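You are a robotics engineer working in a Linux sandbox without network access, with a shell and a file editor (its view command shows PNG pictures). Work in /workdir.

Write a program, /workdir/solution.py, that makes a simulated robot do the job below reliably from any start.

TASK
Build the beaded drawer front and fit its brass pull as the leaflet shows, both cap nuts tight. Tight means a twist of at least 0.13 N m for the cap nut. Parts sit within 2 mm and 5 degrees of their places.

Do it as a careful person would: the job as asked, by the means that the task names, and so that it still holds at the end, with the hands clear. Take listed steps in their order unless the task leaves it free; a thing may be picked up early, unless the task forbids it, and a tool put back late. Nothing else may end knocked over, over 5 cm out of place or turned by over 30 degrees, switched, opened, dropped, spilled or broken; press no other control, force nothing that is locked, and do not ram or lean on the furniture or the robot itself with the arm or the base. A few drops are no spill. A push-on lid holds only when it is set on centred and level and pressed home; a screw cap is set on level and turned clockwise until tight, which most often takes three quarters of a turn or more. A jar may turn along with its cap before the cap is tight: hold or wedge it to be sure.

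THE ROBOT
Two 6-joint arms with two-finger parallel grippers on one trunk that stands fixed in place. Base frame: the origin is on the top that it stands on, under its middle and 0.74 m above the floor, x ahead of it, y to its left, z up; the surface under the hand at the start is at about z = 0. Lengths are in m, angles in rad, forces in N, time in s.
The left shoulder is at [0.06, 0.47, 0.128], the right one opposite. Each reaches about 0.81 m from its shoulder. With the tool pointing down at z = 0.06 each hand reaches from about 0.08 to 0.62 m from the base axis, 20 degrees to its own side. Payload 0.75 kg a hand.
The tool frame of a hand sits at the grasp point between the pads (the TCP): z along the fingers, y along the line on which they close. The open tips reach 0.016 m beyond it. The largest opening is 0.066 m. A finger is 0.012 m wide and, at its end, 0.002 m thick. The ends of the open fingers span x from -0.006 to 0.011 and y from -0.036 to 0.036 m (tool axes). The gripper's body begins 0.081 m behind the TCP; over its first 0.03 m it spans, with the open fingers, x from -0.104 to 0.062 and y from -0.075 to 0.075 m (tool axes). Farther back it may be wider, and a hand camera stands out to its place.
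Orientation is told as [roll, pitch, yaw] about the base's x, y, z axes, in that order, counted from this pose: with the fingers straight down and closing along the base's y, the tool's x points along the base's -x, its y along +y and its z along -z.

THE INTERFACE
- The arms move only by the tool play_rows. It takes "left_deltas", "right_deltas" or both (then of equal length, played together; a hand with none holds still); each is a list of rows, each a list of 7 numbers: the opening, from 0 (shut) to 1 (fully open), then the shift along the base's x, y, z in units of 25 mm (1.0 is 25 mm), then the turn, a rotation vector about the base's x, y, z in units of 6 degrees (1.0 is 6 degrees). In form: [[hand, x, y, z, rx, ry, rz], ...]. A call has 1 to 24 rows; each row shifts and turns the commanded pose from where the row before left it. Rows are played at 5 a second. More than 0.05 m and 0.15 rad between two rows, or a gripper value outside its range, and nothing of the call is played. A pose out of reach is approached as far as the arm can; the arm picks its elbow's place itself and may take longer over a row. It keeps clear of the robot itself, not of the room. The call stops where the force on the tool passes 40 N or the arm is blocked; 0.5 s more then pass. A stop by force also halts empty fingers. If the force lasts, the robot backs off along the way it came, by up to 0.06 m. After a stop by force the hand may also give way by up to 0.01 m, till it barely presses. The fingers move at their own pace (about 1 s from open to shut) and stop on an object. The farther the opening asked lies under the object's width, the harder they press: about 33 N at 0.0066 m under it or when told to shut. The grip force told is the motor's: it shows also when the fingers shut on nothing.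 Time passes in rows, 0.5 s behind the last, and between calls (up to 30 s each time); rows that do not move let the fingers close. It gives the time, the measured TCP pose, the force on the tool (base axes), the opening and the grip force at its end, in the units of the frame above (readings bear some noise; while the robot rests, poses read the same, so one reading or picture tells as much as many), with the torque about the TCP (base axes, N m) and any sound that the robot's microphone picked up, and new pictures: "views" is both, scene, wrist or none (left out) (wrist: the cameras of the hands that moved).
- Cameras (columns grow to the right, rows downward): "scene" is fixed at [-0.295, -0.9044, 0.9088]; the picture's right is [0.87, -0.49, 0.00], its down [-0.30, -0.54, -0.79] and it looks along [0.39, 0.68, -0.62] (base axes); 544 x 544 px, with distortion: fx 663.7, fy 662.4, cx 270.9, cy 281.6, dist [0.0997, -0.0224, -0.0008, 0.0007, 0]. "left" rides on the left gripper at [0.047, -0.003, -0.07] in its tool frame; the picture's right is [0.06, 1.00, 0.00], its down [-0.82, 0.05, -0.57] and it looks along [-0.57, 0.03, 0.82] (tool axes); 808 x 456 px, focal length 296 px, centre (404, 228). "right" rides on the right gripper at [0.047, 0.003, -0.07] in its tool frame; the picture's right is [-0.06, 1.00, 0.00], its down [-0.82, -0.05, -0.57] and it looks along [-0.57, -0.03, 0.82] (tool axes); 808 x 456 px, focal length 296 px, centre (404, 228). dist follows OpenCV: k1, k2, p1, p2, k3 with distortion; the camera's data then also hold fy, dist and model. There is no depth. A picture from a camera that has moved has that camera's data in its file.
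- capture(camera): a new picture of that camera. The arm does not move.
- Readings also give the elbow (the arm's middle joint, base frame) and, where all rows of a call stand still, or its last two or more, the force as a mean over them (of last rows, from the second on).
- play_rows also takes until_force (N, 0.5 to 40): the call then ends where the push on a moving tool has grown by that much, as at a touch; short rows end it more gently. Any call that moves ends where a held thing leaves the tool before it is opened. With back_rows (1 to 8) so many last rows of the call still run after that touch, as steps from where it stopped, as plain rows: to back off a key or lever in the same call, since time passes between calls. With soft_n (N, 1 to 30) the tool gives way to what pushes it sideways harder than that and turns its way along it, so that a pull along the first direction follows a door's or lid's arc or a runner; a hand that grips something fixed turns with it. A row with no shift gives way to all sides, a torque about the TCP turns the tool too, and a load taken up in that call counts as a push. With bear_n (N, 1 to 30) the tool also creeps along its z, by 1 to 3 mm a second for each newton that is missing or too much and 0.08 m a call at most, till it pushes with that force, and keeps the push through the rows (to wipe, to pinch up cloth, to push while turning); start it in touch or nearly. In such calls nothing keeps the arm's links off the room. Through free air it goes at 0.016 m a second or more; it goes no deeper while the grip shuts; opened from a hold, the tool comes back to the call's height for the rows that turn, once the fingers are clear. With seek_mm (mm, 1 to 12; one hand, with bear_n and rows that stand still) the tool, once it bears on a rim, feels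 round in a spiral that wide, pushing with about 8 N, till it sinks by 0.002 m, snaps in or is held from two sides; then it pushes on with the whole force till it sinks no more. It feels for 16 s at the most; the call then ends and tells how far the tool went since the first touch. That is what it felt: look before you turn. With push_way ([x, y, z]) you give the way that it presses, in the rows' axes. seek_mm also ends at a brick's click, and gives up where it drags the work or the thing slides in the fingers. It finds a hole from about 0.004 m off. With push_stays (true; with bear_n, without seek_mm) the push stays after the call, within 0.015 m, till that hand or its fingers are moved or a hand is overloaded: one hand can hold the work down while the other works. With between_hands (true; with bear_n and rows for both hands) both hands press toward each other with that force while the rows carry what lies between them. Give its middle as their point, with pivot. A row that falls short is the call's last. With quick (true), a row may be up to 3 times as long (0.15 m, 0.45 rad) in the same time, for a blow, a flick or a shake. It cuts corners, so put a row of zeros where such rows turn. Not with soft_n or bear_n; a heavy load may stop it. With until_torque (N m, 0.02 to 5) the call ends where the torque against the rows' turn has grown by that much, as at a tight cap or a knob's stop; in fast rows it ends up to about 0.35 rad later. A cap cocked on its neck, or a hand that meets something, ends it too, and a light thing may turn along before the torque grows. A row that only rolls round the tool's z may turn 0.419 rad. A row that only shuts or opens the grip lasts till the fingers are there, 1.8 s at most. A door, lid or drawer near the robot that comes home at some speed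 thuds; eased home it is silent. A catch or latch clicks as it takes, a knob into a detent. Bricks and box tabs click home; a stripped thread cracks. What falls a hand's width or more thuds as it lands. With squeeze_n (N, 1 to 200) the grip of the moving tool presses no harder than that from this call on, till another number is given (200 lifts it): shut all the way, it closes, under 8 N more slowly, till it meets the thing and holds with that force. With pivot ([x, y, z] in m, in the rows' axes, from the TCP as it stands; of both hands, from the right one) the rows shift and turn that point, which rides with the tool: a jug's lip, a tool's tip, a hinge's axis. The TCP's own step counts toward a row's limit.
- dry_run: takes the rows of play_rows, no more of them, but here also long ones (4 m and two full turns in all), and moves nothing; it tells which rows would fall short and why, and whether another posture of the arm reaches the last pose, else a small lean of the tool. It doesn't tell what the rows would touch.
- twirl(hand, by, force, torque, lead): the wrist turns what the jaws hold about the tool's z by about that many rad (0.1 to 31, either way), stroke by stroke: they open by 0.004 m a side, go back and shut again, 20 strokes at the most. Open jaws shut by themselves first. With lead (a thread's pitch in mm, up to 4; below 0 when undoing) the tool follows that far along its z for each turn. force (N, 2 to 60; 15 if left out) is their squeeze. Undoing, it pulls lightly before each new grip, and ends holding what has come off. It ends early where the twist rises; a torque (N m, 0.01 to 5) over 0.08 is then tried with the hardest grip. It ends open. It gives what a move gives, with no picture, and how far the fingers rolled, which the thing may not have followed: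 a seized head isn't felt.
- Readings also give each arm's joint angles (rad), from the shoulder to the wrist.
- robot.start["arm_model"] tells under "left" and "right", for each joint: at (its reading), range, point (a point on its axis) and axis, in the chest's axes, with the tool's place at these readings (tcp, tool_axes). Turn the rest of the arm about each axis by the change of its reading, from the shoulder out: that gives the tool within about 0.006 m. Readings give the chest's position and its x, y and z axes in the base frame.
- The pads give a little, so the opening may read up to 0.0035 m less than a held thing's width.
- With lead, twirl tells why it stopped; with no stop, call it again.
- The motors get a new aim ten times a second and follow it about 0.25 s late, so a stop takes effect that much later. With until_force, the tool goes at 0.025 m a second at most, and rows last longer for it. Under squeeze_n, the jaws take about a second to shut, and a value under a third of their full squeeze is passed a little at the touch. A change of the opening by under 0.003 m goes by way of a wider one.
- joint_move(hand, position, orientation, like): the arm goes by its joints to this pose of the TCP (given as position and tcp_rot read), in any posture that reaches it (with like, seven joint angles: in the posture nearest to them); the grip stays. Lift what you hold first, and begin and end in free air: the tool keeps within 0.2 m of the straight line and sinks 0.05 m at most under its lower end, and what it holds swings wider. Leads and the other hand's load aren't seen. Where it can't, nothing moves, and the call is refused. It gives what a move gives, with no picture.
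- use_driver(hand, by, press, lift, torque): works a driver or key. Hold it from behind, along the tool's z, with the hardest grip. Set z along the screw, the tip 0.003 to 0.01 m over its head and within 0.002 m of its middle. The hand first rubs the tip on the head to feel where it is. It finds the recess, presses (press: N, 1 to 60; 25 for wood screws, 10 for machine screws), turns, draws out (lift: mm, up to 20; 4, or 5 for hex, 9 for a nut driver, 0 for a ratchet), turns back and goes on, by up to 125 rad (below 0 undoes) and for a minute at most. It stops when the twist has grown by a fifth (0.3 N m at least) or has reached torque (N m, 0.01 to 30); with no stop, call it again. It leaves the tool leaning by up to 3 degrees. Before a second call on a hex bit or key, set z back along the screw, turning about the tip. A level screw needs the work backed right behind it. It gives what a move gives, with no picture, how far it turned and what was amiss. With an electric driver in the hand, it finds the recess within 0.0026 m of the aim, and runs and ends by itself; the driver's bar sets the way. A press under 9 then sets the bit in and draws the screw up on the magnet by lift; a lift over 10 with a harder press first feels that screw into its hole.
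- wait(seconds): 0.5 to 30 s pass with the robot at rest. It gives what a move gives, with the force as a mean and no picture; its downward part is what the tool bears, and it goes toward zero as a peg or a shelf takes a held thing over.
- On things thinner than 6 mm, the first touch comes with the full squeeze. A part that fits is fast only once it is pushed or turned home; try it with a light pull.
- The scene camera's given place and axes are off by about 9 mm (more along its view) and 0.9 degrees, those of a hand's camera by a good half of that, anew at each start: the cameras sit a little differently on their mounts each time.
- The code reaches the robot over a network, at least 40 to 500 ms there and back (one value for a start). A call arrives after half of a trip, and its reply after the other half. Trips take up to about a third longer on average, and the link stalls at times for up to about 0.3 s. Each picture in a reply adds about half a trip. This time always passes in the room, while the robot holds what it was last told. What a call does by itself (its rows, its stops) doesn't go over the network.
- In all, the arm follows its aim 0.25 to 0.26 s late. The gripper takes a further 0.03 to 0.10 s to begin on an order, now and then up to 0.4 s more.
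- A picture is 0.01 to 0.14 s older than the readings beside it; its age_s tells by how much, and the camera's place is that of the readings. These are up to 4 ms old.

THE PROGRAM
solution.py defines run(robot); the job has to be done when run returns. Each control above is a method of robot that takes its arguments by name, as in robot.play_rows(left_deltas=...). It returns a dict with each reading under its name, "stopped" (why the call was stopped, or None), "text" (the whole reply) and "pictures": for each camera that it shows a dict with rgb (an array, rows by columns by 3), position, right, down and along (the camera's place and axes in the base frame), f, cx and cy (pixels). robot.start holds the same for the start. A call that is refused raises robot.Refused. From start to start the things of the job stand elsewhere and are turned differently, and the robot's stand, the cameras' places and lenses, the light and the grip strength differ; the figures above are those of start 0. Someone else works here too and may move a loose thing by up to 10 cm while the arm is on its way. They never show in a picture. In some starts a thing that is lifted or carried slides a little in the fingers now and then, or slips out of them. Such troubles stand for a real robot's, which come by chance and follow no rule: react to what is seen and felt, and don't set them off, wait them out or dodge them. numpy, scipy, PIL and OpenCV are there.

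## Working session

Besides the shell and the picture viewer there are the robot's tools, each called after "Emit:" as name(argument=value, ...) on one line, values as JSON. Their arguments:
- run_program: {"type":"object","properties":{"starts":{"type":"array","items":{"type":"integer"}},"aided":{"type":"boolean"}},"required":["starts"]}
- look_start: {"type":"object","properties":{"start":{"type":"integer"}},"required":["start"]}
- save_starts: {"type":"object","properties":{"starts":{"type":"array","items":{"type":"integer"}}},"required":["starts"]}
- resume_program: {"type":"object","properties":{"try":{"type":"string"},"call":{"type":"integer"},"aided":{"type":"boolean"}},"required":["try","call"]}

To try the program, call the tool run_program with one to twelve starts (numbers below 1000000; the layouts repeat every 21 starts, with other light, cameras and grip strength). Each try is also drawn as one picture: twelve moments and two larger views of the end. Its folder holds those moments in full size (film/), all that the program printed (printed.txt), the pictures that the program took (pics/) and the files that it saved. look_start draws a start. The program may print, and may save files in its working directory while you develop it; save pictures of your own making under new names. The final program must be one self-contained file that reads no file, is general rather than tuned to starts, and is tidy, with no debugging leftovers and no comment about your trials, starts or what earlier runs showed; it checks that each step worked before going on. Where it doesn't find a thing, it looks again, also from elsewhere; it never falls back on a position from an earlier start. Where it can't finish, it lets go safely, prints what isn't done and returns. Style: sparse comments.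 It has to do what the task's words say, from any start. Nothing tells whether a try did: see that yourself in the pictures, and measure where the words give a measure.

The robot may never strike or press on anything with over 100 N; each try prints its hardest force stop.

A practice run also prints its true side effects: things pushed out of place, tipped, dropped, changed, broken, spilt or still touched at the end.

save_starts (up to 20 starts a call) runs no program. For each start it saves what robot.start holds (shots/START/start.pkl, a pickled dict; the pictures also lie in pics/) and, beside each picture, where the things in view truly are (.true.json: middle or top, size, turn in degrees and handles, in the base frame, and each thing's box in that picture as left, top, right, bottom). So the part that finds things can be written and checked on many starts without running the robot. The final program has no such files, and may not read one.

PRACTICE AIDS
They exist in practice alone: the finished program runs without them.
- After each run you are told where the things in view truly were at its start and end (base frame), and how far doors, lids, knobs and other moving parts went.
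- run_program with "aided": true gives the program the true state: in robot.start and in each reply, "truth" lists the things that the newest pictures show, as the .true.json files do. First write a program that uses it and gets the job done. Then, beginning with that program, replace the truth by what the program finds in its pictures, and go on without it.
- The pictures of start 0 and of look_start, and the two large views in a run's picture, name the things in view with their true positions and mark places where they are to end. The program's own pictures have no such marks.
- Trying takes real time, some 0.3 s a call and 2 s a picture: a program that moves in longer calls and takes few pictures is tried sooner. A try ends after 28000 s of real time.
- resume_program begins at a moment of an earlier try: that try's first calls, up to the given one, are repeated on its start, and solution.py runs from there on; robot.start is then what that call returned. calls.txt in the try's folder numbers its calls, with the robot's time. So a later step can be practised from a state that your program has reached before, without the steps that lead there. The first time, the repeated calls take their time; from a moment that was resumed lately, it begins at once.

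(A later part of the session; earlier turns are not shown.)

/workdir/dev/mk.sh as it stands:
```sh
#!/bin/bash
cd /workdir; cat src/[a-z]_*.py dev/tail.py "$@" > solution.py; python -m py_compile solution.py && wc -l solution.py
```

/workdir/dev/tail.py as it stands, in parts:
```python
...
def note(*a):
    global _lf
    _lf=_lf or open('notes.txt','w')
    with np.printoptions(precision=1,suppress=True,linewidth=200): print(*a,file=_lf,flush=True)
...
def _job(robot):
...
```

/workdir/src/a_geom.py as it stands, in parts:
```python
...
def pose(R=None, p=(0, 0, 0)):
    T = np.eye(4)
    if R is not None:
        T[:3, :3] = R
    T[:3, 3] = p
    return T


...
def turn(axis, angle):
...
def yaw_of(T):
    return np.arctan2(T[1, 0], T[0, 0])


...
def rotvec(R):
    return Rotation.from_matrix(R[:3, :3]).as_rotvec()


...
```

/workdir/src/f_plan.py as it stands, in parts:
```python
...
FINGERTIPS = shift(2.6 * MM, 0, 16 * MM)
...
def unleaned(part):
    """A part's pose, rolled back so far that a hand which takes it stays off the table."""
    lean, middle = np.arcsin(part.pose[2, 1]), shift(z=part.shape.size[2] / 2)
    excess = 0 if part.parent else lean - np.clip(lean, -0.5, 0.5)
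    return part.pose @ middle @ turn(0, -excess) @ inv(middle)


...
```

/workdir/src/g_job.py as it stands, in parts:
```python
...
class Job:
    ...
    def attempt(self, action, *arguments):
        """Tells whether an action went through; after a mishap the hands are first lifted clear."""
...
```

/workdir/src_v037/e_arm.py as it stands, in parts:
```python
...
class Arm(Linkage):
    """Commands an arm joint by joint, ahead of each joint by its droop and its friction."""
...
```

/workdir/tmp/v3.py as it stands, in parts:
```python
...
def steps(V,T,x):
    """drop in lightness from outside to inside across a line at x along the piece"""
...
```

View /workdir/tmp/b.png

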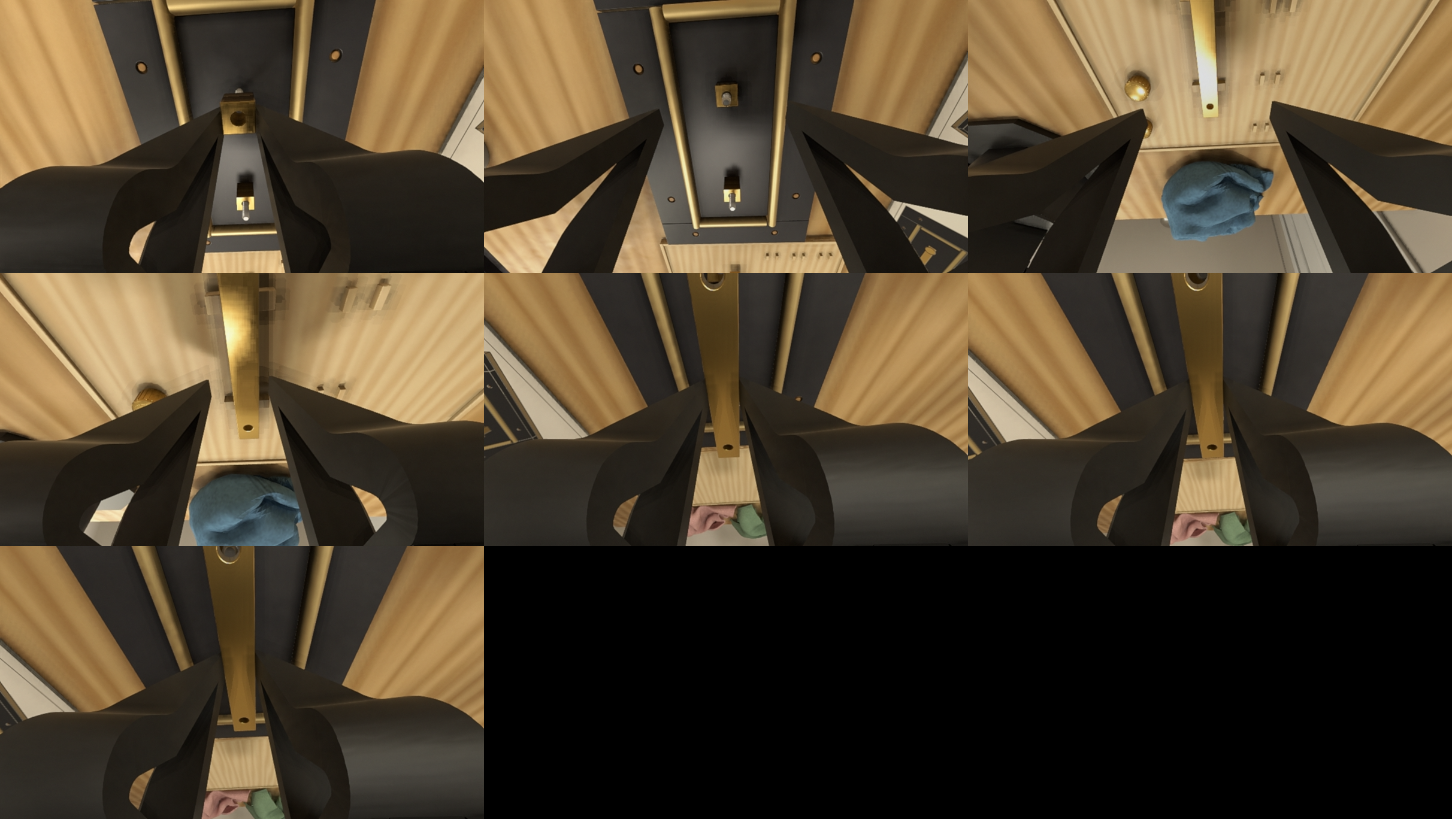

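Emit:
run_program(starts=[274,275,279,280,282,283,284,285,287,292,293])

```text
start 274: the program ran to its end; ended at 1129 s after 540 calls; force stops 0; side effects: none; picture: runs/038_start274/film.png
truly, at the start (base frame, m): drawer front middle [0.347, -0.042, 0.031], turned -178.0 degrees; short frame piece middle [0.251, 0.258, 0.013], turned -88.0 degrees; long frame piece middle [0.391, 0.263, 0.013], turned -88.0 degrees; long bead middle [0.454, -0.374, 0.017], turned -93.0 degrees; short bead middle [0.377, -0.309, 0.017], turned -93.0 degrees; pull foot middle [0.253, -0.173, 0.01], turned -52.0 degrees; short frame piece middle [0.073, 0.225, 0.007], turned -117.0 degrees; long frame piece middle [0.461, 0.266, 0.013], turned -88.0 degrees; long bead middle [0.414, -0.372, 0.017], turned -93.0 degrees; short bead middle [0.37, -0.429, 0.017], turned -93.0 degrees; pull foot middle [0.448, -0.192, 0.01], turned -72.0 degrees; pull bar middle [0.316, -0.366, 0.017], turned -93.0 degrees; cap nut middle [0.26, -0.405, 0.013], turned -117.0 degrees; cap nut middle [0.243, -0.45, 0.013], turned -93.0 degrees; fingertip towel middle [0.454, 0.479, 0.019]; bead board middle [0.346, -0.368, 0.007], turned -93.0 degrees
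truly, at the end (base frame, m): drawer front middle [0.334, -0.057, 0.031], turned -180.0 degrees; short frame piece middle [0.204, -0.058, 0.019], turned -90.0 degrees; long frame piece middle [0.335, -0.127, 0.019], turned 0.0 degrees; long bead middle [0.333, -0.102, 0.023], turned 0.0 degrees; short bead middle [0.439, -0.056, 0.023], turned 90.0 degrees; pull foot middle [0.382, -0.057, 0.036], turned -180.0 degrees; short frame piece middle [0.464, -0.057, 0.019], turned 90.0 degrees; long frame piece middle [0.334, 0.013, 0.019], turned 0.0 degrees; long bead middle [0.333, -0.012, 0.023], turned 0.0 degrees; short bead middle [0.229, -0.057, 0.023], turned -90.0 degrees; pull foot middle [0.286, -0.057, 0.036], turned 180.0 degrees; pull bar middle [0.334, -0.057, 0.05], turned 0.0 degrees; cap nut middle [0.286, -0.057, 0.061], turned 14.0 degrees; cap nut middle [0.382, -0.057, 0.061], turned 22.0 degrees; fingertip towel middle [0.28, 0.51, 0.023]; blue pyjama top middle [0.324, -0.6, 0.029]
Trying again: the short bead is not where it was.
Trying again: the foot is not where it was.
Cap nut: the wrist holds 0.22 N m at rest.
Cap nut: the wrist holds 0.15 N m at rest.
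Done.

start 275: the program ran to its end; ended at 1085 s after 517 calls; force stops 0; side effects: none; picture: runs/038_start275/film.png
truly, at the start (base frame, m): drawer front middle [0.335, 0.141, 0.031], turned -88.0 degrees; short frame piece middle [0.233, 0.455, 0.013], turned -95.0 degrees; long frame piece middle [0.372, 0.443, 0.013], turned -95.0 degrees; long bead middle [0.468, -0.155, 0.017], turned -90.0 degrees; short bead middle [0.388, -0.095, 0.017], turned -90.0 degrees; pull foot middle [0.199, 0.183, 0.01], turned -112.0 degrees; short frame piece middle [0.302, 0.449, 0.013], turned -95.0 degrees; long frame piece middle [0.442, 0.437, 0.013], turned -95.0 degrees; long bead middle [0.428, -0.155, 0.017], turned -90.0 degrees; short bead middle [0.388, -0.215, 0.017], turned -90.0 degrees; pull foot middle [0.105, -0.174, 0.01], turned -109.0 degrees; pull bar middle [0.33, -0.155, 0.017], turned -90.0 degrees; cap nut middle [0.278, -0.197, 0.013], turned -128.0 degrees; cap nut middle [0.29, -0.24, 0.013], turned -26.0 degrees; bead board middle [0.36, -0.155, 0.007], turned -90.0 degrees; frame board middle [0.337, 0.446, 0.005], turned -95.0 degrees
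truly, at the end (base frame, m): drawer front middle [0.328, 0.154, 0.031], turned -89.0 degrees; short frame piece middle [0.331, 0.024, 0.019], turned -179.0 degrees; long frame piece middle [0.398, 0.156, 0.019], turned -89.0 degrees; long bead middle [0.374, 0.157, 0.023], turned -89.0 degrees; short bead middle [0.325, 0.259, 0.023], turned -179.0 degrees; pull foot middle [0.327, 0.202, 0.036], turned -89.0 degrees; short frame piece middle [0.325, 0.285, 0.019], turned 1.0 degrees; long frame piece middle [0.258, 0.152, 0.019], turned 91.0 degrees; long bead middle [0.283, 0.154, 0.023], turned -89.0 degrees; short bead middle [0.332, 0.05, 0.023], turned 1.0 degrees; pull foot middle [0.329, 0.107, 0.036], turned 92.0 degrees; pull bar middle [0.328, 0.154, 0.05], turned 91.0 degrees; cap nut middle [0.327, 0.202, 0.061], turned 134.0 degrees; cap nut middle [0.329, 0.106, 0.061], turned -75.0 degrees; blue pyjama top middle [0.324, -0.4, 0.029]; frame board middle [0.337, 0.446, 0.005], turned -95.0 degrees
Cap nut: the wrist holds 0.22 N m at rest.
Trying again: the cap nut is not where it was.
Cap nut: the wrist holds 0.27 N m at rest.
Done.

start 279: the program ran to its end; ended at 1907 s after 767 calls; force stops 0; side effects: none; picture: runs/038_start279/film.png
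truly, at the start (base frame, m): drawer front middle [0.337, -0.052, 0.031], turned -86.0 degrees; short frame piece middle [0.139, 0.237, 0.007], turned 77.0 degrees; long frame piece middle [0.395, 0.245, 0.013], turned -90.0 degrees; long bead middle [0.449, -0.365, 0.017], turned -89.0 degrees; short bead middle [0.367, -0.307, 0.017], turned -89.0 degrees; pull foot middle [0.168, -0.096, 0.01], turned 77.0 degrees; short frame piece middle [0.325, 0.245, 0.013], turned -90.0 degrees; long frame piece middle [0.465, 0.245, 0.013], turned -90.0 degrees; long bead middle [0.409, -0.366, 0.017], turned -89.0 degrees; short bead middle [0.37, -0.427, 0.017], turned -89.0 degrees; pull foot middle [0.175, 0.022, 0.01], turned -155.0 degrees; pull bar middle [0.311, -0.368, 0.017], turned -89.0 degrees; cap nut middle [0.243, -0.398, 0.013], turned -89.0 degrees; cap nut middle [0.245, -0.458, 0.013], turned -89.0 degrees; fingertip towel middle [0.454, 0.479, 0.019]; fingertip towel middle [0.28, 0.51, 0.023]
truly, at the end (base frame, m): drawer front middle [0.339, -0.088, 0.031], turned -89.0 degrees; short frame piece middle [0.342, -0.218, 0.019], turned -179.0 degrees; long frame piece middle [0.409, -0.087, 0.019], turned -89.0 degrees; long bead middle [0.294, -0.09, 0.023], turned -89.0 degrees; short bead middle [0.34, -0.194, 0.023], turned -179.0 degrees; pull foot middle [0.34, -0.137, 0.036], turned 1.0 degrees; short frame piece middle [0.336, 0.042, 0.019], turned 1.0 degrees; long frame piece middle [0.269, -0.09, 0.019], turned -89.0 degrees; long bead middle [0.384, -0.089, 0.023], turned 91.0 degrees; short bead middle [0.337, 0.017, 0.023], turned 1.0 degrees; pull bar middle [0.339, -0.088, 0.05], turned -89.0 degrees; cap nut middle [0.34,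 -0.136, 0.061], turned 26.0 degrees; fingertip towel middle [0.28, 0.51, 0.023]; blue pyjama top middle [0.324, -0.6, 0.029]; bead board middle [0.341, -0.368, 0.007], turned -89.0 degrees; fingertip towel middle [0.454, 0.479, 0.019]
Trying again: the drawer front is not found.
Trying again: the drawer front is not found.
Trying again: stopped in row 6 (left hand): the held thing left the tool; the commanded pose is now the measured one.
Trying again: the long frame piece and its place are not both in sight.
Trying again: the long bead does not sit right.
Trying again: the short bead is not where it was.
Trying again: the grip missed the short bead.
Trying again: the grip missed the short bead.
Trying again: the short bead is not where it was.
Trying again: the foot is not where it was.
Trying again: stopped in row 1 (right hand): the held thing left the tool; the commanded pose is now the measured one.
Cap nut: the wrist holds 0.22 N m at rest.
Cap nut: the wrist holds 0.22 N m at rest.
Done.

start 280: the program ran to its end; ended at 1085 s after 527 calls; force stops 0; side effects: none; picture: runs/038_start280/film.png
truly, at the start (base frame, m): drawer front middle [0.33, 0.095, 0.031], turned -90.0 degrees; short frame piece middle [0.243, 0.414, 0.013], turned -93.0 degrees; long frame piece middle [0.383, 0.406, 0.013], turned -93.0 degrees; long bead middle [0.469, -0.206, 0.017], turned -88.0 degrees; short bead middle [0.386, -0.149, 0.017], turned -88.0 degrees; pull foot middle [0.464, 0.108, 0.01], turned -174.0 degrees; short frame piece middle [0.313, 0.41, 0.013], turned -93.0 degrees; long frame piece middle [0.453, 0.403, 0.013], turned -93.0 degrees; long bead middle [0.429, -0.208, 0.017], turned -88.0 degrees; short bead middle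 [0.391, -0.269, 0.017], turned -88.0 degrees; pull foot middle [0.185, 0.12, 0.01], turned 60.0 degrees; pull bar middle [0.331, -0.211, 0.017], turned -88.0 degrees; cap nut middle [0.264, -0.242, 0.013], turned -88.0 degrees; cap nut middle [0.254, -0.3, 0.013], turned 47.0 degrees; bead board middle [0.361, -0.21, 0.007], turned -88.0 degrees; drawer front leaflet middle [0.627, 0.117, 0.133], turned -92.0 degrees
truly, at the end (base frame, m): drawer front middle [0.327, 0.116, 0.031], turned -91.0 degrees; short frame piece middle [0.325, -0.015, 0.019], turned 179.0 degrees; long frame piece middle [0.397, 0.115, 0.019], turned 89.0 degrees; long bead middle [0.373, 0.116, 0.023], turned -91.0 degrees; short bead middle [0.327, 0.011, 0.023], turned 179.0 degrees; pull foot middle [0.326, 0.068, 0.036], turned -91.0 degrees; short frame piece middle [0.329, 0.246, 0.019], turned -1.0 degrees; long frame piece middle [0.257, 0.117, 0.019], turned -91.0 degrees; long bead middle [0.282, 0.117, 0.023], turned 89.0 degrees; short bead middle [0.327, 0.221, 0.023], turned -1.0 degrees; pull foot middle [0.327, 0.164, 0.036], turned 89.0 degrees; pull bar middle [0.327, 0.116, 0.05], turned 89.0 degrees; cap nut middle [0.328, 0.164, 0.061], turned -159.0 degrees; cap nut middle [0.327, 0.068, 0.061], turned -8.0 degrees; blue pyjama top middle [0.324, -0.45, 0.029]; frame board middle [0.348, 0.408, 0.005], turned -93.0 degrees
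Cap nut: the wrist holds 0.20 N m at rest.
Cap nut: the wrist holds 0.14 N m at rest.
Done.

start 282: the program ran to its end; ended at 1256 s after 556 calls; force stops 0; side effects: none; picture: runs/038_start282/film.png
truly, at the start (base frame, m): drawer front middle [0.33, 0.145, 0.031], turned -90.0 degrees; short frame piece middle [0.246, 0.446, 0.013], turned -91.0 degrees; long frame piece middle [0.386, 0.443, 0.013], turned -91.0 degrees; long bead middle [0.468, -0.155, 0.017], turned -90.0 degrees; short bead middle [0.388, -0.095, 0.017], turned -90.0 degrees; pull foot middle [0.202, -0.047, 0.01], turned 89.0 degrees; short frame piece middle [0.316, 0.444, 0.013], turned -91.0 degrees; long frame piece middle [0.456, 0.441, 0.013], turned -91.0 degrees; long bead middle [0.428, -0.155, 0.017], turned -90.0 degrees; short bead middle [0.388, -0.215, 0.017], turned -90.0 degrees; pull foot middle [0.093, -0.108, 0.01], turned -170.0 degrees; pull bar middle [0.33, -0.155, 0.017], turned -90.0 degrees; cap nut middle [0.262, -0.183, 0.013], turned -90.0 degrees; cap nut middle [0.262, -0.243, 0.013], turned -90.0 degrees; bead board middle [0.36, -0.155, 0.007], turned -90.0 degrees; drawer front leaflet middle [0.628, 0.018, 0.133], turned -89.0 degrees
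truly, at the end (base frame, m): drawer front middle [0.324, 0.162, 0.031], turned -93.0 degrees; short frame piece middle [0.319, 0.032, 0.019], turned 177.0 degrees; long frame piece middle [0.254, 0.165, 0.019], turned -93.0 degrees; long bead middle [0.369, 0.16, 0.023], turned -93.0 degrees; short bead middle [0.328, 0.267, 0.023], turned 177.0 degrees; pull foot middle [0.326, 0.21, 0.036], turned -92.0 degrees; short frame piece middle [0.33, 0.291, 0.019], turned -3.0 degrees; long frame piece middle [0.395, 0.159, 0.019], turned -93.0 degrees; long bead middle [0.279, 0.165, 0.023], turned -93.0 degrees; short bead middle [0.319, 0.057, 0.023], turned -2.0 degrees; pull foot middle [0.322, 0.114, 0.036], turned -92.0 degrees; pull bar middle [0.324, 0.162, 0.05], turned 88.0 degrees; cap nut middle [0.326, 0.21, 0.061], turned 23.0 degrees; cap nut middle [0.322, 0.114, 0.061], turned -169.0 degrees; blue pyjama top middle [0.324, -0.4, 0.029]; frame board middle [0.351, 0.443, 0.005], turned -91.0 degrees
Trying again: the short frame piece is not where it was.
Trying again: stopped in row 1 (right hand): the held thing left the tool; the commanded pose is now the measured one.
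Cap nut: the wrist holds 0.23 N m at rest.
Cap nut: the wrist holds 0.17 N m at rest.
Done.

start 283: the program ran to its end; ended at 1239 s after 534 calls; force stops 0; side effects: none; picture: runs/038_start283/film.png
truly, at the start (base frame, m): drawer front middle [0.28, 0.095, 0.031], turned -90.0 degrees; short frame piece middle [0.062, 0.258, 0.007], turned 113.0 degrees; long frame piece middle [0.347, 0.399, 0.013], turned -90.0 degrees; long bead middle [0.418, -0.205, 0.017], turned -90.0 degrees; short bead middle [0.338, -0.145, 0.017], turned -90.0 degrees; pull foot middle [0.415, -0.051, 0.01], turned 122.0 degrees; short frame piece middle [0.277, 0.399, 0.013], turned -90.0 degrees; long frame piece middle [0.417, 0.399, 0.013], turned -90.0 degrees; long bead middle [0.378, -0.205, 0.017], turned -90.0 degrees; short bead middle [0.338, -0.265, 0.017], turned -90.0 degrees; pull foot middle [0.3, -0.308, 0.016], turned 19.0 degrees; pull bar middle [0.28, -0.205, 0.017], turned -90.0 degrees; cap nut middle [0.194, -0.237, 0.013], turned 13.0 degrees; cap nut middle [0.211, -0.284, 0.013], turned 32.0 degrees; drawer front leaflet middle [0.575, 0.098, 0.133], turned -89.0 degrees; bead board middle [0.31, -0.205, 0.007], turned -90.0 degrees
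truly, at the end (base frame, m): drawer front middle [0.273, 0.094, 0.031], turned -91.0 degrees; short frame piece middle [0.271, -0.036, 0.019], turned -1.0 degrees; long frame piece middle [0.343, 0.092, 0.019], turned -91.0 degrees; long bead middle [0.229, 0.094, 0.023], turned -91.0 degrees; short bead middle [0.275, 0.199, 0.023], turned 179.0 degrees; pull foot middle [0.274, 0.141, 0.036], turned 179.0 degrees; short frame piece middle [0.276, 0.224, 0.019], turned -1.0 degrees; long frame piece middle [0.203, 0.095, 0.019], turned -91.0 degrees; long bead middle [0.319, 0.093, 0.023], turned 89.0 degrees; short bead middle [0.272, -0.011, 0.023], turned -1.0 degrees; pull foot middle [0.273, 0.045, 0.036], turned 179.0 degrees; pull bar middle [0.273, 0.094, 0.05], turned 89.0 degrees; cap nut middle [0.272, 0.046, 0.061], turned 149.0 degrees; cap nut middle [0.274, 0.142, 0.061], turned -115.0 degrees; blue pyjama top middle [0.274, -0.45, 0.029]; frame board middle [0.312, 0.399, 0.005], turned -90.0 degrees
Trying again: the short bead does not sit right.
Trying again: the foot is not where it was.
Cap nut: the wrist holds 0.23 N m at rest.
Cap nut: the wrist holds 0.22 N m at rest.
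Done.

start 284: the program ran to its end; ended at 1117 s after 491 calls; force stops 0; side effects: none; picture: runs/038_start284/film.png
truly, at the start (base frame, m): drawer front middle [0.324, 0.016, 0.031], turned -3.0 degrees; short frame piece middle [0.14, 0.291, 0.007], turned -91.0 degrees; long frame piece middle [0.395, 0.295, 0.013], turned -90.0 degrees; long bead middle [0.474, -0.3, 0.017], turned -90.0 degrees; short bead middle [0.393, -0.241, 0.017], turned -90.0 degrees; pull foot middle [0.134, -0.087, 0.01], turned -27.0 degrees; short frame piece middle [0.325, 0.295, 0.013], turned -90.0 degrees; long frame piece middle [0.465, 0.295, 0.013], turned -90.0 degrees; long bead middle [0.434, -0.301, 0.017], turned -90.0 degrees; short bead middle [0.394, -0.361, 0.017], turned -90.0 degrees; pull foot middle [0.364, -0.395, 0.016], turned 20.0 degrees; pull bar middle [0.336, -0.301, 0.017], turned -90.0 degrees; cap nut middle [0.268, -0.329, 0.013], turned -90.0 degrees; cap nut middle [0.268, -0.389, 0.013], turned -90.0 degrees; bead board middle [0.366, -0.301, 0.007], turned -90.0 degrees; frame board middle [0.36, 0.295, 0.005], turned -90.0 degrees
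truly, at the end (base frame, m): drawer front middle [0.309, -0.003, 0.031], turned -4.0 degrees; short frame piece middle [0.439, -0.012, 0.019], turned 86.0 degrees; long frame piece middle [0.305, -0.073, 0.019], turned 176.0 degrees; long bead middle [0.308, -0.048, 0.023], turned 176.0 degrees; short bead middle [0.205, 0.003, 0.023], turned -94.0 degrees; pull foot middle [0.261, 0.0, 0.036], turned 176.0 degrees; short frame piece middle [0.179, 0.005, 0.019], turned -94.0 degrees; long frame piece middle [0.314, 0.067, 0.019], turned 176.0 degrees; long bead middle [0.311, 0.042, 0.023], turned -4.0 degrees; short bead middle [0.415, -0.009, 0.023], turned 86.0 degrees; pull foot middle [0.357, -0.007, 0.036], turned -4.0 degrees; pull bar middle [0.309, -0.003, 0.05], turned -4.0 degrees; cap nut middle [0.261, 0.0, 0.061], turned 42.0 degrees; cap nut middle [0.357, -0.007, 0.061], turned 92.0 degrees; blue pyjama top middle [0.324, -0.55, 0.029]; fingertip towel middle [0.28, 0.56, 0.023]
Trying again: stopped in row 5 (left hand): the held thing left the tool; the commanded pose is now the measured one.
Cap nut: the wrist holds 0.12 N m at rest.
Cap nut: the wrist holds 0.20 N m at rest.
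Done.

start 285: the program ran to its end; ended at 1054 s after 506 calls; force stops 0; side effects: none; picture: runs/038_start285/film.png
truly, at the start (base frame, m): drawer front middle [0.346, 0.093, 0.031], turned -91.0 degrees; short frame piece middle [0.285, 0.383, 0.013], turned 102.0 degrees; long frame piece middle [0.395, 0.395, 0.013], turned -90.0 degrees; long bead middle [0.468, -0.205, 0.017], turned -90.0 degrees; short bead middle [0.388, -0.145, 0.017], turned -90.0 degrees; pull foot middle [0.218, 0.041, 0.01], turned 156.0 degrees; short frame piece middle [0.575, 0.407, 0.007], turned -120.0 degrees; long frame piece middle [0.465, 0.395, 0.013], turned -90.0 degrees; long bead middle [0.428, -0.205, 0.017], turned -90.0 degrees; short bead middle [0.388, -0.265, 0.017], turned -90.0 degrees; pull foot middle [0.112, -0.081, 0.01], turned -108.0 degrees; pull bar middle [0.33, -0.205, 0.017], turned -90.0 degrees; cap nut middle [0.262, -0.233, 0.013], turned -90.0 degrees; cap nut middle [0.246, -0.29, 0.013], turned 165.0 degrees; bead board middle [0.36, -0.205, 0.007], turned -90.0 degrees; drawer front leaflet middle [0.657, 0.065, 0.133], turned -93.0 degrees
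truly, at the end (base frame, m): drawer front middle [0.338, 0.102, 0.031], turned -93.0 degrees; short frame piece middle [0.331, -0.028, 0.019], turned -3.0 degrees; long frame piece middle [0.408, 0.099, 0.019], turned 87.0 degrees; long bead middle [0.383, 0.101, 0.023], turned -93.0 degrees; short bead middle [0.333, -0.002, 0.023], turned -3.0 degrees; pull foot middle [0.34, 0.151, 0.036], turned 178.0 degrees; short frame piece middle [0.344, 0.232, 0.019], turned -3.0 degrees; long frame piece middle [0.268, 0.106, 0.019], turned -93.0 degrees; long bead middle [0.293, 0.104, 0.023], turned 87.0 degrees; short bead middle [0.342, 0.207, 0.023], turned -3.0 degrees; pull foot middle [0.335, 0.055, 0.036], turned 178.0 degrees; pull bar middle [0.338, 0.103, 0.05], turned 87.0 degrees; cap nut middle [0.34, 0.15, 0.061], turned 59.0 degrees; cap nut middle [0.336, 0.054, 0.061], turned 21.0 degrees; blue pyjama top middle [0.324, -0.45, 0.029]; frame board middle [0.36, 0.395, 0.005], turned -90.0 degrees
Cap nut: the wrist holds 0.19 N m at rest.
Cap nut: the wrist holds 0.25 N m at rest.
Done.

start 287: the program ran to its end; ended at 1064 s after 494 calls; force stops 0; side effects: none; picture: runs/038_start287/film.png
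truly, at the start (base frame, m): drawer front middle [0.294, 0.091, 0.031], turned -87.0 degrees; short frame piece middle [0.117, 0.183, 0.007], turned 120.0 degrees; long frame piece middle [0.346, 0.409, 0.013], turned -90.0 degrees; long bead middle [0.418, -0.205, 0.017], turned -90.0 degrees; short bead middle [0.338, -0.145, 0.017], turned -90.0 degrees; pull foot middle [0.151, -0.176, 0.01], turned 149.0 degrees; short frame piece middle [0.214, 0.416, 0.013], turned 82.0 degrees; long frame piece middle [0.416, 0.409, 0.013], turned -90.0 degrees; long bead middle [0.378, -0.205, 0.017], turned -90.0 degrees; short bead middle [0.338, -0.265, 0.017], turned -90.0 degrees; pull foot middle [0.537, -0.198, 0.01], turned 30.0 degrees; pull bar middle [0.28, -0.205, 0.017], turned -90.0 degrees; cap nut middle [0.212, -0.233, 0.013], turned -90.0 degrees; cap nut middle [0.212, -0.293, 0.013], turned -90.0 degrees; bead board middle [0.31, -0.205, 0.007], turned -90.0 degrees; drawer front leaflet middle [0.569, 0.144, 0.133], turned -89.0 degrees
truly, at the end (base frame, m): drawer front middle [0.285, 0.094, 0.031], turned -89.0 degrees; short frame piece middle [0.282, 0.224, 0.019], turned -179.0 degrees; long frame piece middle [0.355, 0.095, 0.019], turned -89.0 degrees; long bead middle [0.239, 0.094, 0.023], turned -89.0 degrees; short bead middle [0.282, 0.199, 0.023], turned -179.0 degrees; pull foot middle [0.284, 0.142, 0.036], turned 91.0 degrees; short frame piece middle [0.287, -0.036, 0.019], turned 1.0 degrees; long frame piece middle [0.214, 0.093, 0.019], turned -89.0 degrees; long bead middle [0.33, 0.095, 0.023], turned 91.0 degrees; short bead middle [0.287, -0.011, 0.023], turned 1.0 degrees; pull foot middle [0.285, 0.045, 0.036],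 turned 91.0 degrees; pull bar middle [0.285, 0.094, 0.05], turned 90.0 degrees; cap nut middle [0.285, 0.046, 0.061], turned 18.0 degrees; cap nut middle [0.284, 0.142, 0.061], turned 126.0 degrees; blue pyjama top middle [0.274, -0.45, 0.029]; frame board middle [0.311, 0.409, 0.005], turned -90.0 degrees
Cap nut: the wrist holds 0.20 N m at rest.
Cap nut: the wrist holds 0.18 N m at rest.
Done.

start 292: the program ran to its end; ended at 1626 s after 729 calls; force stops 0; side effects: none; picture: runs/038_start292/film.png
truly, at the start (base frame, m): drawer front middle [0.33, -0.055, 0.031], turned -90.0 degrees; short frame piece middle [0.142, 0.303, 0.007], turned 109.0 degrees; long frame piece middle [0.395, 0.245, 0.013], turned -90.0 degrees; long bead middle [0.468, -0.355, 0.017], turned -90.0 degrees; short bead middle [0.388, -0.295, 0.017], turned -90.0 degrees; pull foot middle [0.182, -0.183, 0.01], turned 105.0 degrees; short frame piece middle [0.325, 0.245, 0.013], turned -90.0 degrees; long frame piece middle [0.465, 0.245, 0.013], turned -90.0 degrees; long bead middle [0.428, -0.355, 0.017], turned -90.0 degrees; short bead middle [0.388, -0.415, 0.017], turned -90.0 degrees; pull foot middle [0.18, -0.357, 0.01], turned -59.0 degrees; pull bar middle [0.33, -0.355, 0.017], turned -90.0 degrees; cap nut middle [0.262, -0.383, 0.013], turned -90.0 degrees; cap nut middle [0.262, -0.443, 0.013], turned -90.0 degrees; fingertip towel middle [0.454, 0.479, 0.019]; fingertip towel middle [0.28, 0.51, 0.023]
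truly, at the end (base frame, m): drawer front middle [0.319, -0.066, 0.031], turned -91.0 degrees; short frame piece middle [0.316, -0.196, 0.019], turned 179.0 degrees; long frame piece middle [0.389, -0.067, 0.019], turned 89.0 degrees; long bead middle [0.274, -0.065, 0.023], turned -91.0 degrees; short bead middle [0.316, -0.171, 0.023], turned 179.0 degrees; pull foot middle [0.318, -0.114, 0.036], turned 179.0 degrees; short frame piece middle [0.322, 0.064, 0.019], turned 179.0 degrees; long frame piece middle [0.249, -0.064, 0.019], turned 89.0 degrees; long bead middle [0.364, -0.067, 0.023], turned -91.0 degrees; short bead middle [0.32, 0.039, 0.023], turned 179.0 degrees; pull foot middle [0.32, -0.018, 0.036], turned 89.0 degrees; pull bar middle [0.319, -0.065, 0.05], turned -91.0 degrees; cap nut middle [0.318, -0.114, 0.061], turned 55.0 degrees; cap nut middle [0.32, -0.018, 0.061], turned 32.0 degrees; fingertip towel middle [0.28, 0.51, 0.023]; blue pyjama top middle [0.324, -0.6, 0.029]
Trying again: stopped in row 1 (left hand): the held thing left the tool; the commanded pose is now the measured one.
Trying again: the short frame piece is not where it was.
Trying again: stopped in row 5 (right hand): the held thing left the tool; the commanded pose is now the measured one.
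Trying again: the grip missed the long bead.
Trying again: the grip missed the short bead.
Cap nut: the wrist holds 0.21 N m at rest.
Cap nut: the wrist holds 0.16 N m at rest.
Done.

start 293: the program ran to its end; ended at 548 s after 285 calls; force stops 13, the hardest at 51 N; side effects: none; picture: runs/038_start293/film.png
truly, at the start (base frame, m): drawer front middle [0.335, -0.025, 0.031], turned -13.0 degrees; short frame piece middle [0.255, 0.245, 0.013], turned -90.0 degrees; long frame piece middle [0.395, 0.245, 0.013], turned -90.0 degrees; long bead middle [0.468, -0.355, 0.017], turned -90.0 degrees; short bead middle [0.388, -0.295, 0.017], turned -90.0 degrees; pull foot middle [0.622, -0.333, 0.01], turned 152.0 degrees; short frame piece middle [0.146, 0.26, 0.007], turned 85.0 degrees; long frame piece middle [0.465, 0.245, 0.013], turned -90.0 degrees; long bead middle [0.428, -0.355, 0.017], turned -90.0 degrees; short bead middle [0.388, -0.415, 0.017], turned -90.0 degrees; pull foot middle [0.181, -0.367, 0.01], turned 174.0 degrees; pull bar middle [0.33, -0.355, 0.017], turned -90.0 degrees; cap nut middle [0.262, -0.383, 0.013], turned -90.0 degrees; cap nut middle [0.262, -0.443, 0.013], turned -90.0 degrees; bead board middle [0.36, -0.355, 0.007], turned -90.0 degrees; frame board middle [0.36, 0.245, 0.005], turned -90.0 degrees
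truly, at the end (base frame, m): drawer front middle [0.335, -0.026, 0.031], turned -13.0 degrees; short frame piece middle [0.279, 0.12, 0.016], turned -14.0 degrees; long frame piece middle [0.403, 0.237, 0.013], turned -90.0 degrees; long bead middle [0.468, -0.355, 0.017], turned -90.0 degrees; short bead middle [0.388, -0.295, 0.017], turned -90.0 degrees; pull foot middle [0.622, -0.333, 0.01], turned 152.0 degrees; short frame piece middle [0.146, 0.26, 0.007], turned 85.0 degrees; long frame piece middle [0.473, 0.238, 0.013], turned -90.0 degrees; long bead middle [0.428, -0.355, 0.017], turned -90.0 degrees; short bead middle [0.388, -0.415, 0.017], turned -90.0 degrees; pull foot middle [0.181, -0.367, 0.01], turned 174.0 degrees; pull bar middle [0.33, -0.355, 0.017], turned -90.0 degrees; cap nut middle [0.262, -0.383, 0.013], turned -90.0 degrees; cap nut middle [0.262, -0.443, 0.013], turned -90.0 degrees; fingertip towel middle [0.28, 0.51, 0.023]; blue pyjama top middle [0.324, -0.6, 0.029]
on the tool passed its limit at 45 N (the readings are from after the stop); the commanded pose is now the measured one.
Trying again: stopped in row 4 (left hand): the force on the tool passed its limit at 48 N (the readings are from after the stop); the commanded pose is now the measured one.
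Trying again: stopped in row 4 (left hand): the force on the tool passed its limit at 41 N (the readings are from after the stop); the commanded pose is now the measured one.
Trying again: stopped in row 3 (left hand): the force on the tool passed its limit at 40 N (the readings are from after the stop); the commanded pose is now the measured one.
Trying again: stopped in row 2 (left hand): the force on the tool passed its limit at 40 N (the readings are from after the stop); the commanded pose is now the measured one.
Trying again: stopped in row 2 (left hand): the force on the tool passed its limit at 40 N (the readings are from after the stop); the commanded pose is now the measured one.
Trying again: stopped in row 3 (left hand): the force on the tool passed its limit at 47 N (the readings are from after the stop); the commanded pose is now the measured one.
Trying again: stopped in row 2 (left hand): the force on the tool passed its limit at 46 N (the readings are from after the stop); the commanded pose is now the measured one.
Trying again: stopped in row 3 (left hand): the force on the tool passed its limit at 48 N (the readings are from after the stop); the commanded pose is now the measured one.
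Trying again: stopped in row 2 (left hand): the force on the tool passed its limit at 40 N (the readings are from after the stop); the commanded pose is now the measured one.
Trying again: stopped in row 2 (left hand): the force on the tool passed its limit at 40 N (the readings are from after the stop); the commanded pose is now the measured one.
Trying again: stopped in row 2 (left hand): the force on the tool passed its limit at 45 N (the readings are from after the stop); the commanded pose is now the measured one.
Trying again: stopped in row 3 (left hand): the force on the tool passed its limit at 51 N (the readings are from after the stop); the commanded pose is now the measured one.
Trying again: the short frame piece does not go in.
Not done: 2 x short frame piece not fitted; 2 x long frame piece not fitted; 2 x long bead not fitted; 2 x short bead not fitted; 2 x foot not fitted; 1 x pull bar not fitted; 2 x cap nut not fitted; the last look at the work.
```

```bash
cd /workdir; cat runs/038_start293/printed.txt | cut -c1-110 | head -5; sed -n '26,75p' runs/038_start293/calls.txt | cut -c1-60 | paste - - - ; python - <<'E'
import cv2,glob,numpy as np
fs=sorted(glob.glob('runs/038_start293/pics/*.png'),key=lambda p:int(p.split('/')[-1].split('_')[0]))
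fs=[f for f in fs if int(f.split('/')[-1].split('_')[0])>=27]; print([f.split('/')[-1][:-4] for f in fs])
ims=[]
for f in fs[:15]:
    im=cv2.resize(cv2.imread(f),(484,273)); cv2.putText(im,f.split('/')[-1][:-4],(6,24),0,.7,(255,255,0),2); ims.append(im)
cv2.imwrite('tmp/b.png',np.vstack([np.hstack(ims[i:i+3]) for i in range(0,15,3)]))
E
```

```text
Trying again: stopped in row 2 (left hand): the force on the tool passed its limit at 45 N (the readings are f
Trying again: stopped in row 4 (left hand): the force on the tool passed its limit at 48 N (the readings are f
Trying again: stopped in row 4 (left hand): the force on the tool passed its limit at 41 N (the readings are f
Trying again: stopped in row 3 (left hand): the force on the tool passed its limit at 40 N (the readings are f
Trying again: stopped in row 2 (left hand): the force on the tool passed its limit at 40 N (the readings are f
26 94.6 s play_rows	27 97.5 s play_rows	28 124.3 s play_rows
29 129.9 s play_rows	30 132.6 s play_rows	31 134.7 s play_rows
32 136.1 s play_rows	33 137.5 s play_rows	34 138.9 s play_rows
35 140.3 s play_rows	36 141.4 s play_rows	37 143.3 s play_rows
38 145.0 s play_rows	39 146.8 s play_rows	40 148.2 s play_rows
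41 149.3 s joint_move	42 150.5 s play_rows	43 152.2 s play_rows
44 153.4 s play_rows	45 154.5 s joint_move	46 156.0 s play_rows
47 158.5 s play_rows	48 160.5 s play_rows	49 162.3 s play_rows
50 163.5 s play_rows	51 165.3 s play_rows	52 166.8 s play_rows
53 167.8 s joint_move	54 169.1 s play_rows	55 170.3 s play_rows
56 171.6 s play_rows	57 172.5 s joint_move	58 174.0 s play_rows
59 176.5 s play_rows	60 178.7 s play_rows	61 180.4 s play_rows
62 181.6 s play_rows	63 183.4 s play_rows	64 184.8 s play_rows
65 185.9 s joint_move	66 187.2 s play_rows	67 188.4 s play_rows
68 189.6 s play_rows	69 190.7 s joint_move	70 192.2 s play_rows
71 194.7 s play_rows	72 196.6 s play_rows	73 198.1 s play_rows
74 200.0 s play_rows	75 201.8 s play_rows	
['027_right', '031_right', '034_right', '035_right', '037_right', '038_right', '040_right', '043_left', '044_left', '063_left', '065_left', '077_left', '079_left', '091_left', '092_left', '107_left', '108_left', '126_left', '127_left', '143_left', '144_left', '156_left', '157_left', '173_left', '174_left', '186_left', '187_left', '200_left', '202_left', '218_left', '219_left', '233_left', '234_left', '246_left', '247_left', '256_left', '258_left', '259_left', '269_left', '270_left', '283_left', '284_left', '293_left', '295_left', '314_left', '315_left', '316_left', '323_left']
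```

View /workdir/tmp/b.png

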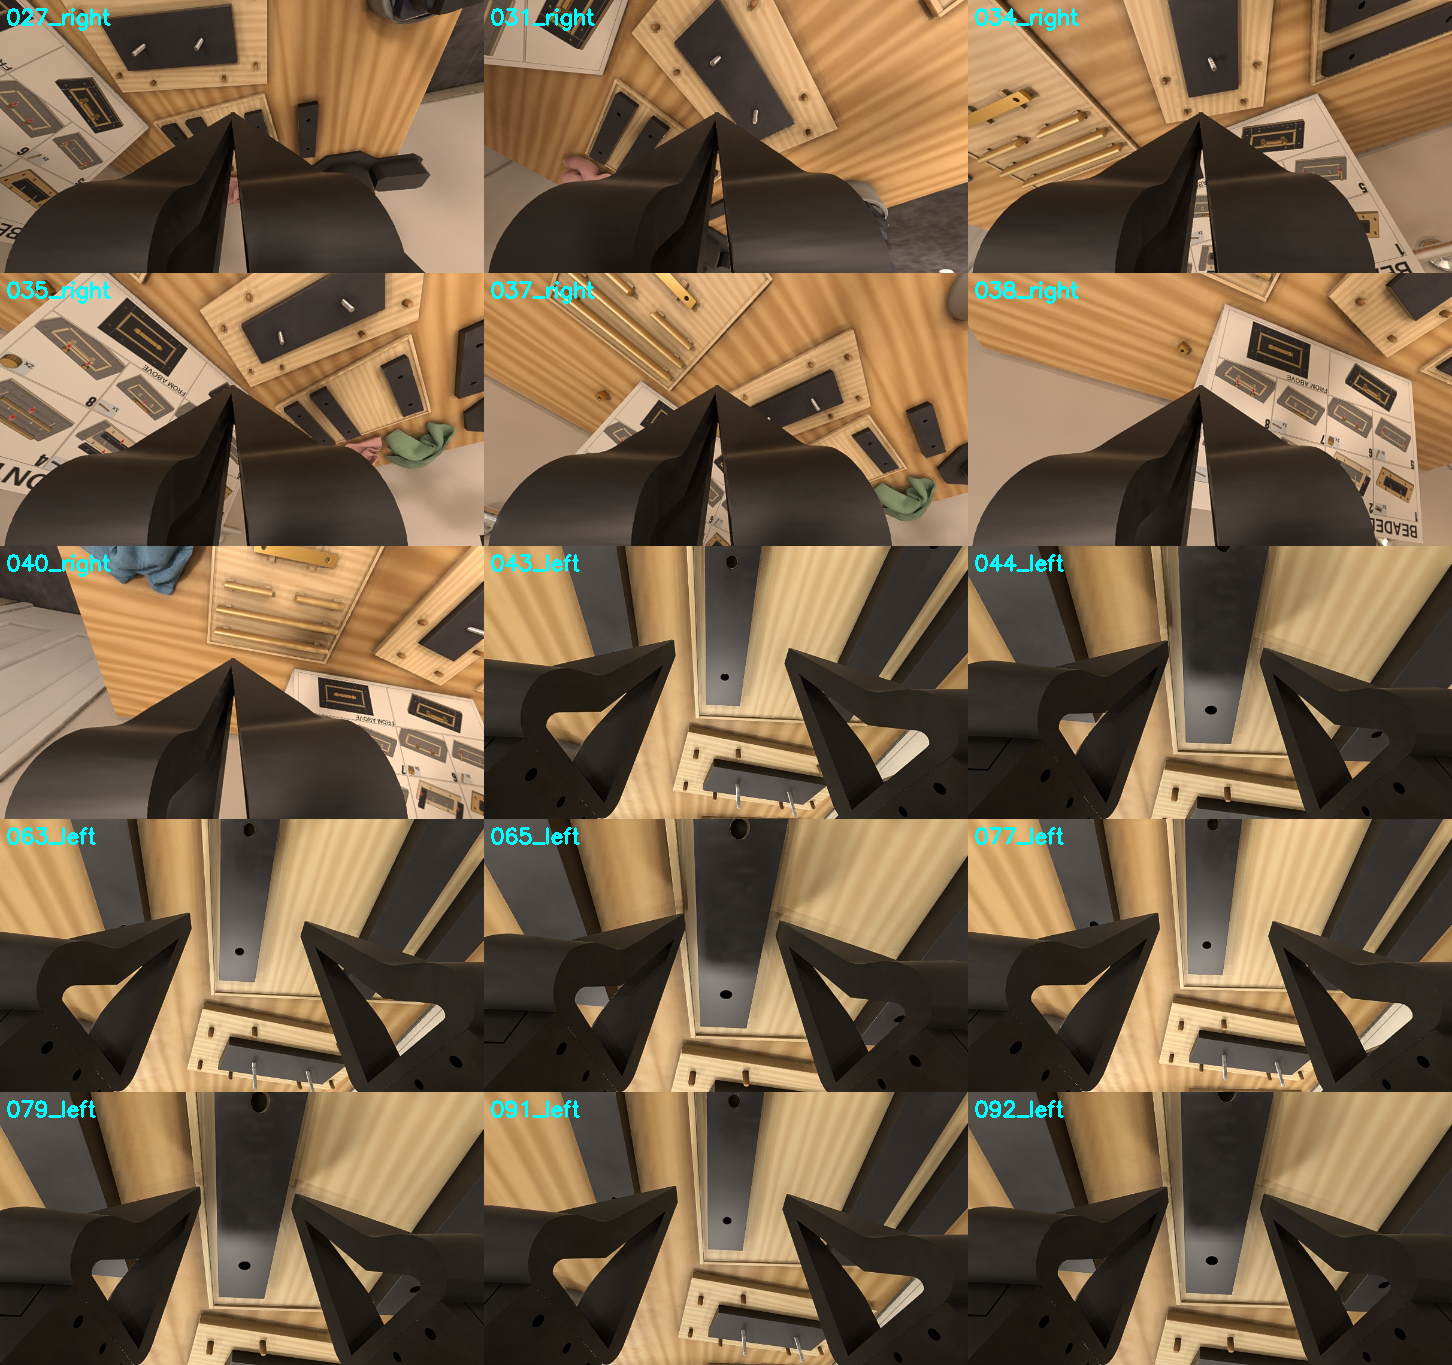

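View /workdir/runs/038_start293/film.png

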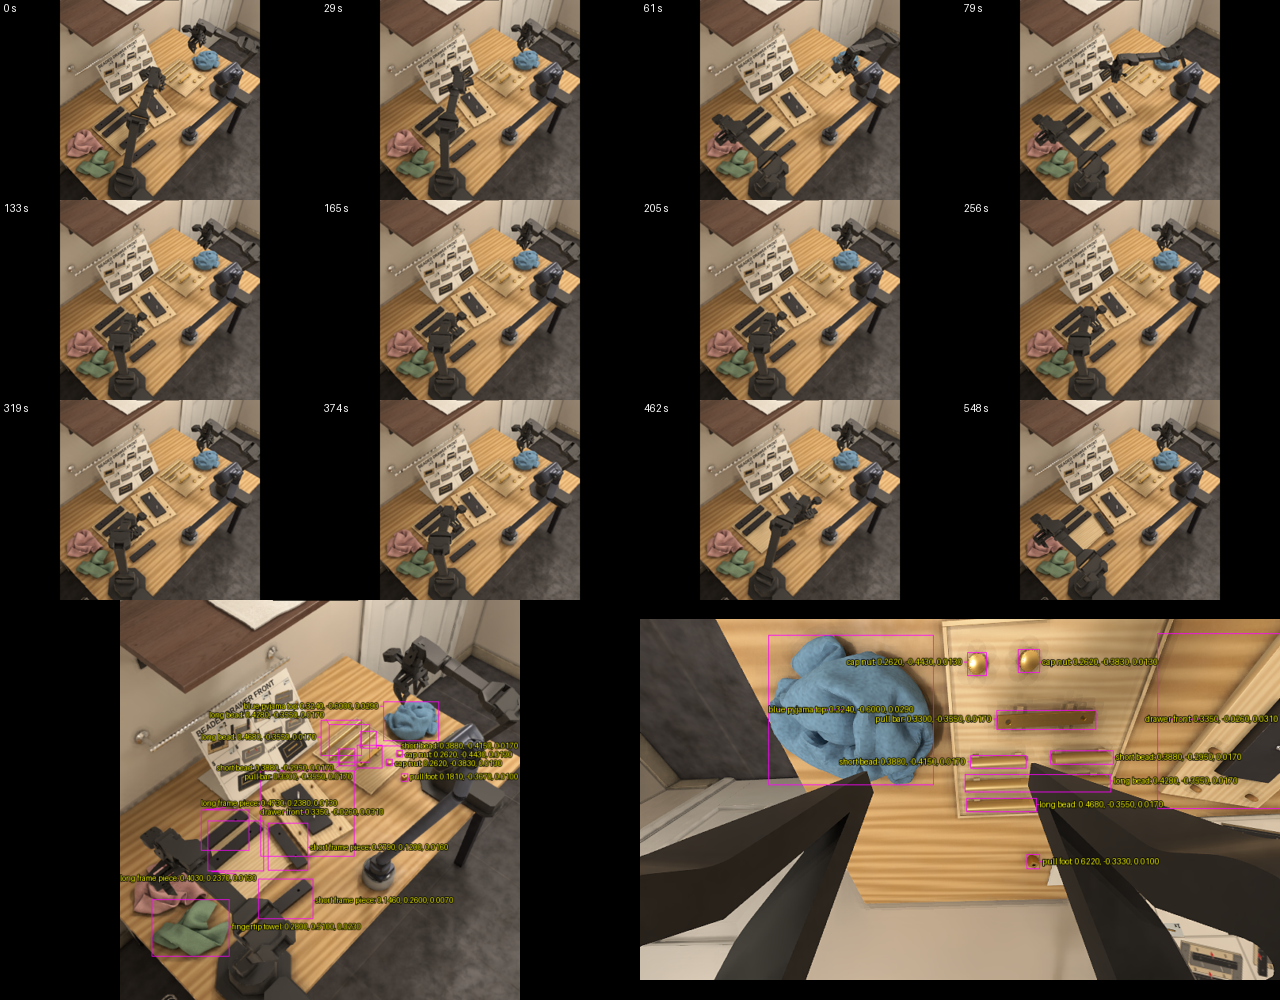

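```bash
cd /workdir; cat > dev/r12.py <<'E'
_ci=Job.close_in; _pl=Arm.play
def _ci2(self,arm,part,grasp):
    note('  close in', part.pose[:3,3]*1e3,'bias',arm.bias*1e3,'err',arm.error*1e3); arm.loud=(part,grasp)
    try: return _ci(self,arm,part,grasp)
    finally: arm.loud=None
def _pl2(self,*a,**k):
    try: return _pl(self,*a,**k)
    finally:
        if getattr(self,'loud',None):
            part,grasp=self.loud
            note(self.robot.n,'   part',part.pose[:3,3]*1e3,rotvec(turn(2,-yaw_of(part.pose))@part.pose)[:2]*1e3,'tips',(self.pose@FINGERTIPS)[:3,3]*1e3,'want',(unleaned(part)@grasp@FINGERTIPS)[:3,3]*1e3,'F',np.array(self.reply[self.side+'_ft_force']),'bias',self.bias*1e3)
Job.close_in=_ci2; Arm.play=_pl2
def run(robot):
    try:
        job=_job(robot)
        for _ in range(3): job.attempt(job.advance,*job.steps[0]) if job.steps[0][1] else None
    except Exception as e:
        note(_tb.format_exc()); print('FAIL',repr(e)[:100])
E
dev/mk.sh dev/r12.py; python - <<'E'
import cv2,glob,numpy as np
fs=sorted(glob.glob('runs/038_start279/pics/*.png'),key=lambda p:int(p.split('/')[-1].split('_')[0]))
ims=[cv2.resize(cv2.imread(f),(646,365)) for f in fs[-4:]]
cv2.imwrite('tmp/b.png',np.vstack([np.hstack(ims[:2]),np.hstack(ims[2:])]))
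E
```

```text
2238 solution.py
```

Emit:
run_program(starts=[293], aided=true)

```text
start 293: the program ran to its end; ended at 178 s after 64 calls; force stops 3, the hardest at 44 N; side effects: none; picture: runs/039_start293/film.png
truly, at the start (base frame, m): drawer front middle [0.335, -0.025, 0.031], turned -13.0 degrees; short frame piece middle [0.255, 0.245, 0.013], turned -90.0 degrees; long frame piece middle [0.395, 0.245, 0.013], turned -90.0 degrees; long bead middle [0.468, -0.355, 0.017], turned -90.0 degrees; short bead middle [0.388, -0.295, 0.017], turned -90.0 degrees; pull foot middle [0.622, -0.333, 0.01], turned 152.0 degrees; short frame piece middle [0.146, 0.26, 0.007], turned 85.0 degrees; long frame piece middle [0.465, 0.245, 0.013], turned -90.0 degrees; long bead middle [0.428, -0.355, 0.017], turned -90.0 degrees; short bead middle [0.388, -0.415, 0.017], turned -90.0 degrees; pull foot middle [0.181, -0.367, 0.01], turned 174.0 degrees; pull bar middle [0.33, -0.355, 0.017], turned -90.0 degrees; cap nut middle [0.262, -0.383, 0.013], turned -90.0 degrees; cap nut middle [0.262, -0.443, 0.013], turned -90.0 degrees; bead board middle [0.36, -0.355, 0.007], turned -90.0 degrees; frame board middle [0.36, 0.245, 0.005], turned -90.0 degrees
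truly, at the end (base frame, m): drawer front middle [0.335, -0.025, 0.031], turned -13.0 degrees; short frame piece middle [0.259, 0.243, 0.013], turned -90.0 degrees; long frame piece middle [0.394, 0.244, 0.013], turned -90.0 degrees; long bead middle [0.468, -0.355, 0.017], turned -90.0 degrees; short bead middle [0.388, -0.295, 0.017], turned -90.0 degrees; short frame piece middle [0.146, 0.26, 0.007], turned 85.0 degrees; long frame piece middle [0.464, 0.244, 0.013], turned -90.0 degrees; long bead middle [0.428, -0.355, 0.017], turned -90.0 degrees; short bead middle [0.388, -0.415, 0.017], turned -90.0 degrees; pull foot middle [0.181, -0.367, 0.01], turned 174.0 degrees; pull bar middle [0.33, -0.355, 0.017], turned -90.0 degrees; cap nut middle [0.262, -0.383, 0.013], turned -90.0 degrees; cap nut middle [0.262, -0.443, 0.013], turned -90.0 degrees; frame board middle [0.359, 0.244, 0.005], turned -90.0 degrees; fingertip towel middle [0.28, 0.51, 0.023]; blue pyjama top middle [0.324, -0.6, 0.029]
Trying again: stopped in row 3 (left hand): the force on the tool passed its limit at 40 N (the readings are from after the stop); the commanded pose is now the measured one.
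Trying again: stopped in row 2 (left hand): the force on the tool passed its limit at 40 N (the readings are from after the stop); the commanded pose is now the measured one.
Trying again: stopped in row 3 (left hand): the force on the tool passed its limit at 44 N (the readings are from after the stop); the commanded pose is now the measured one.
```

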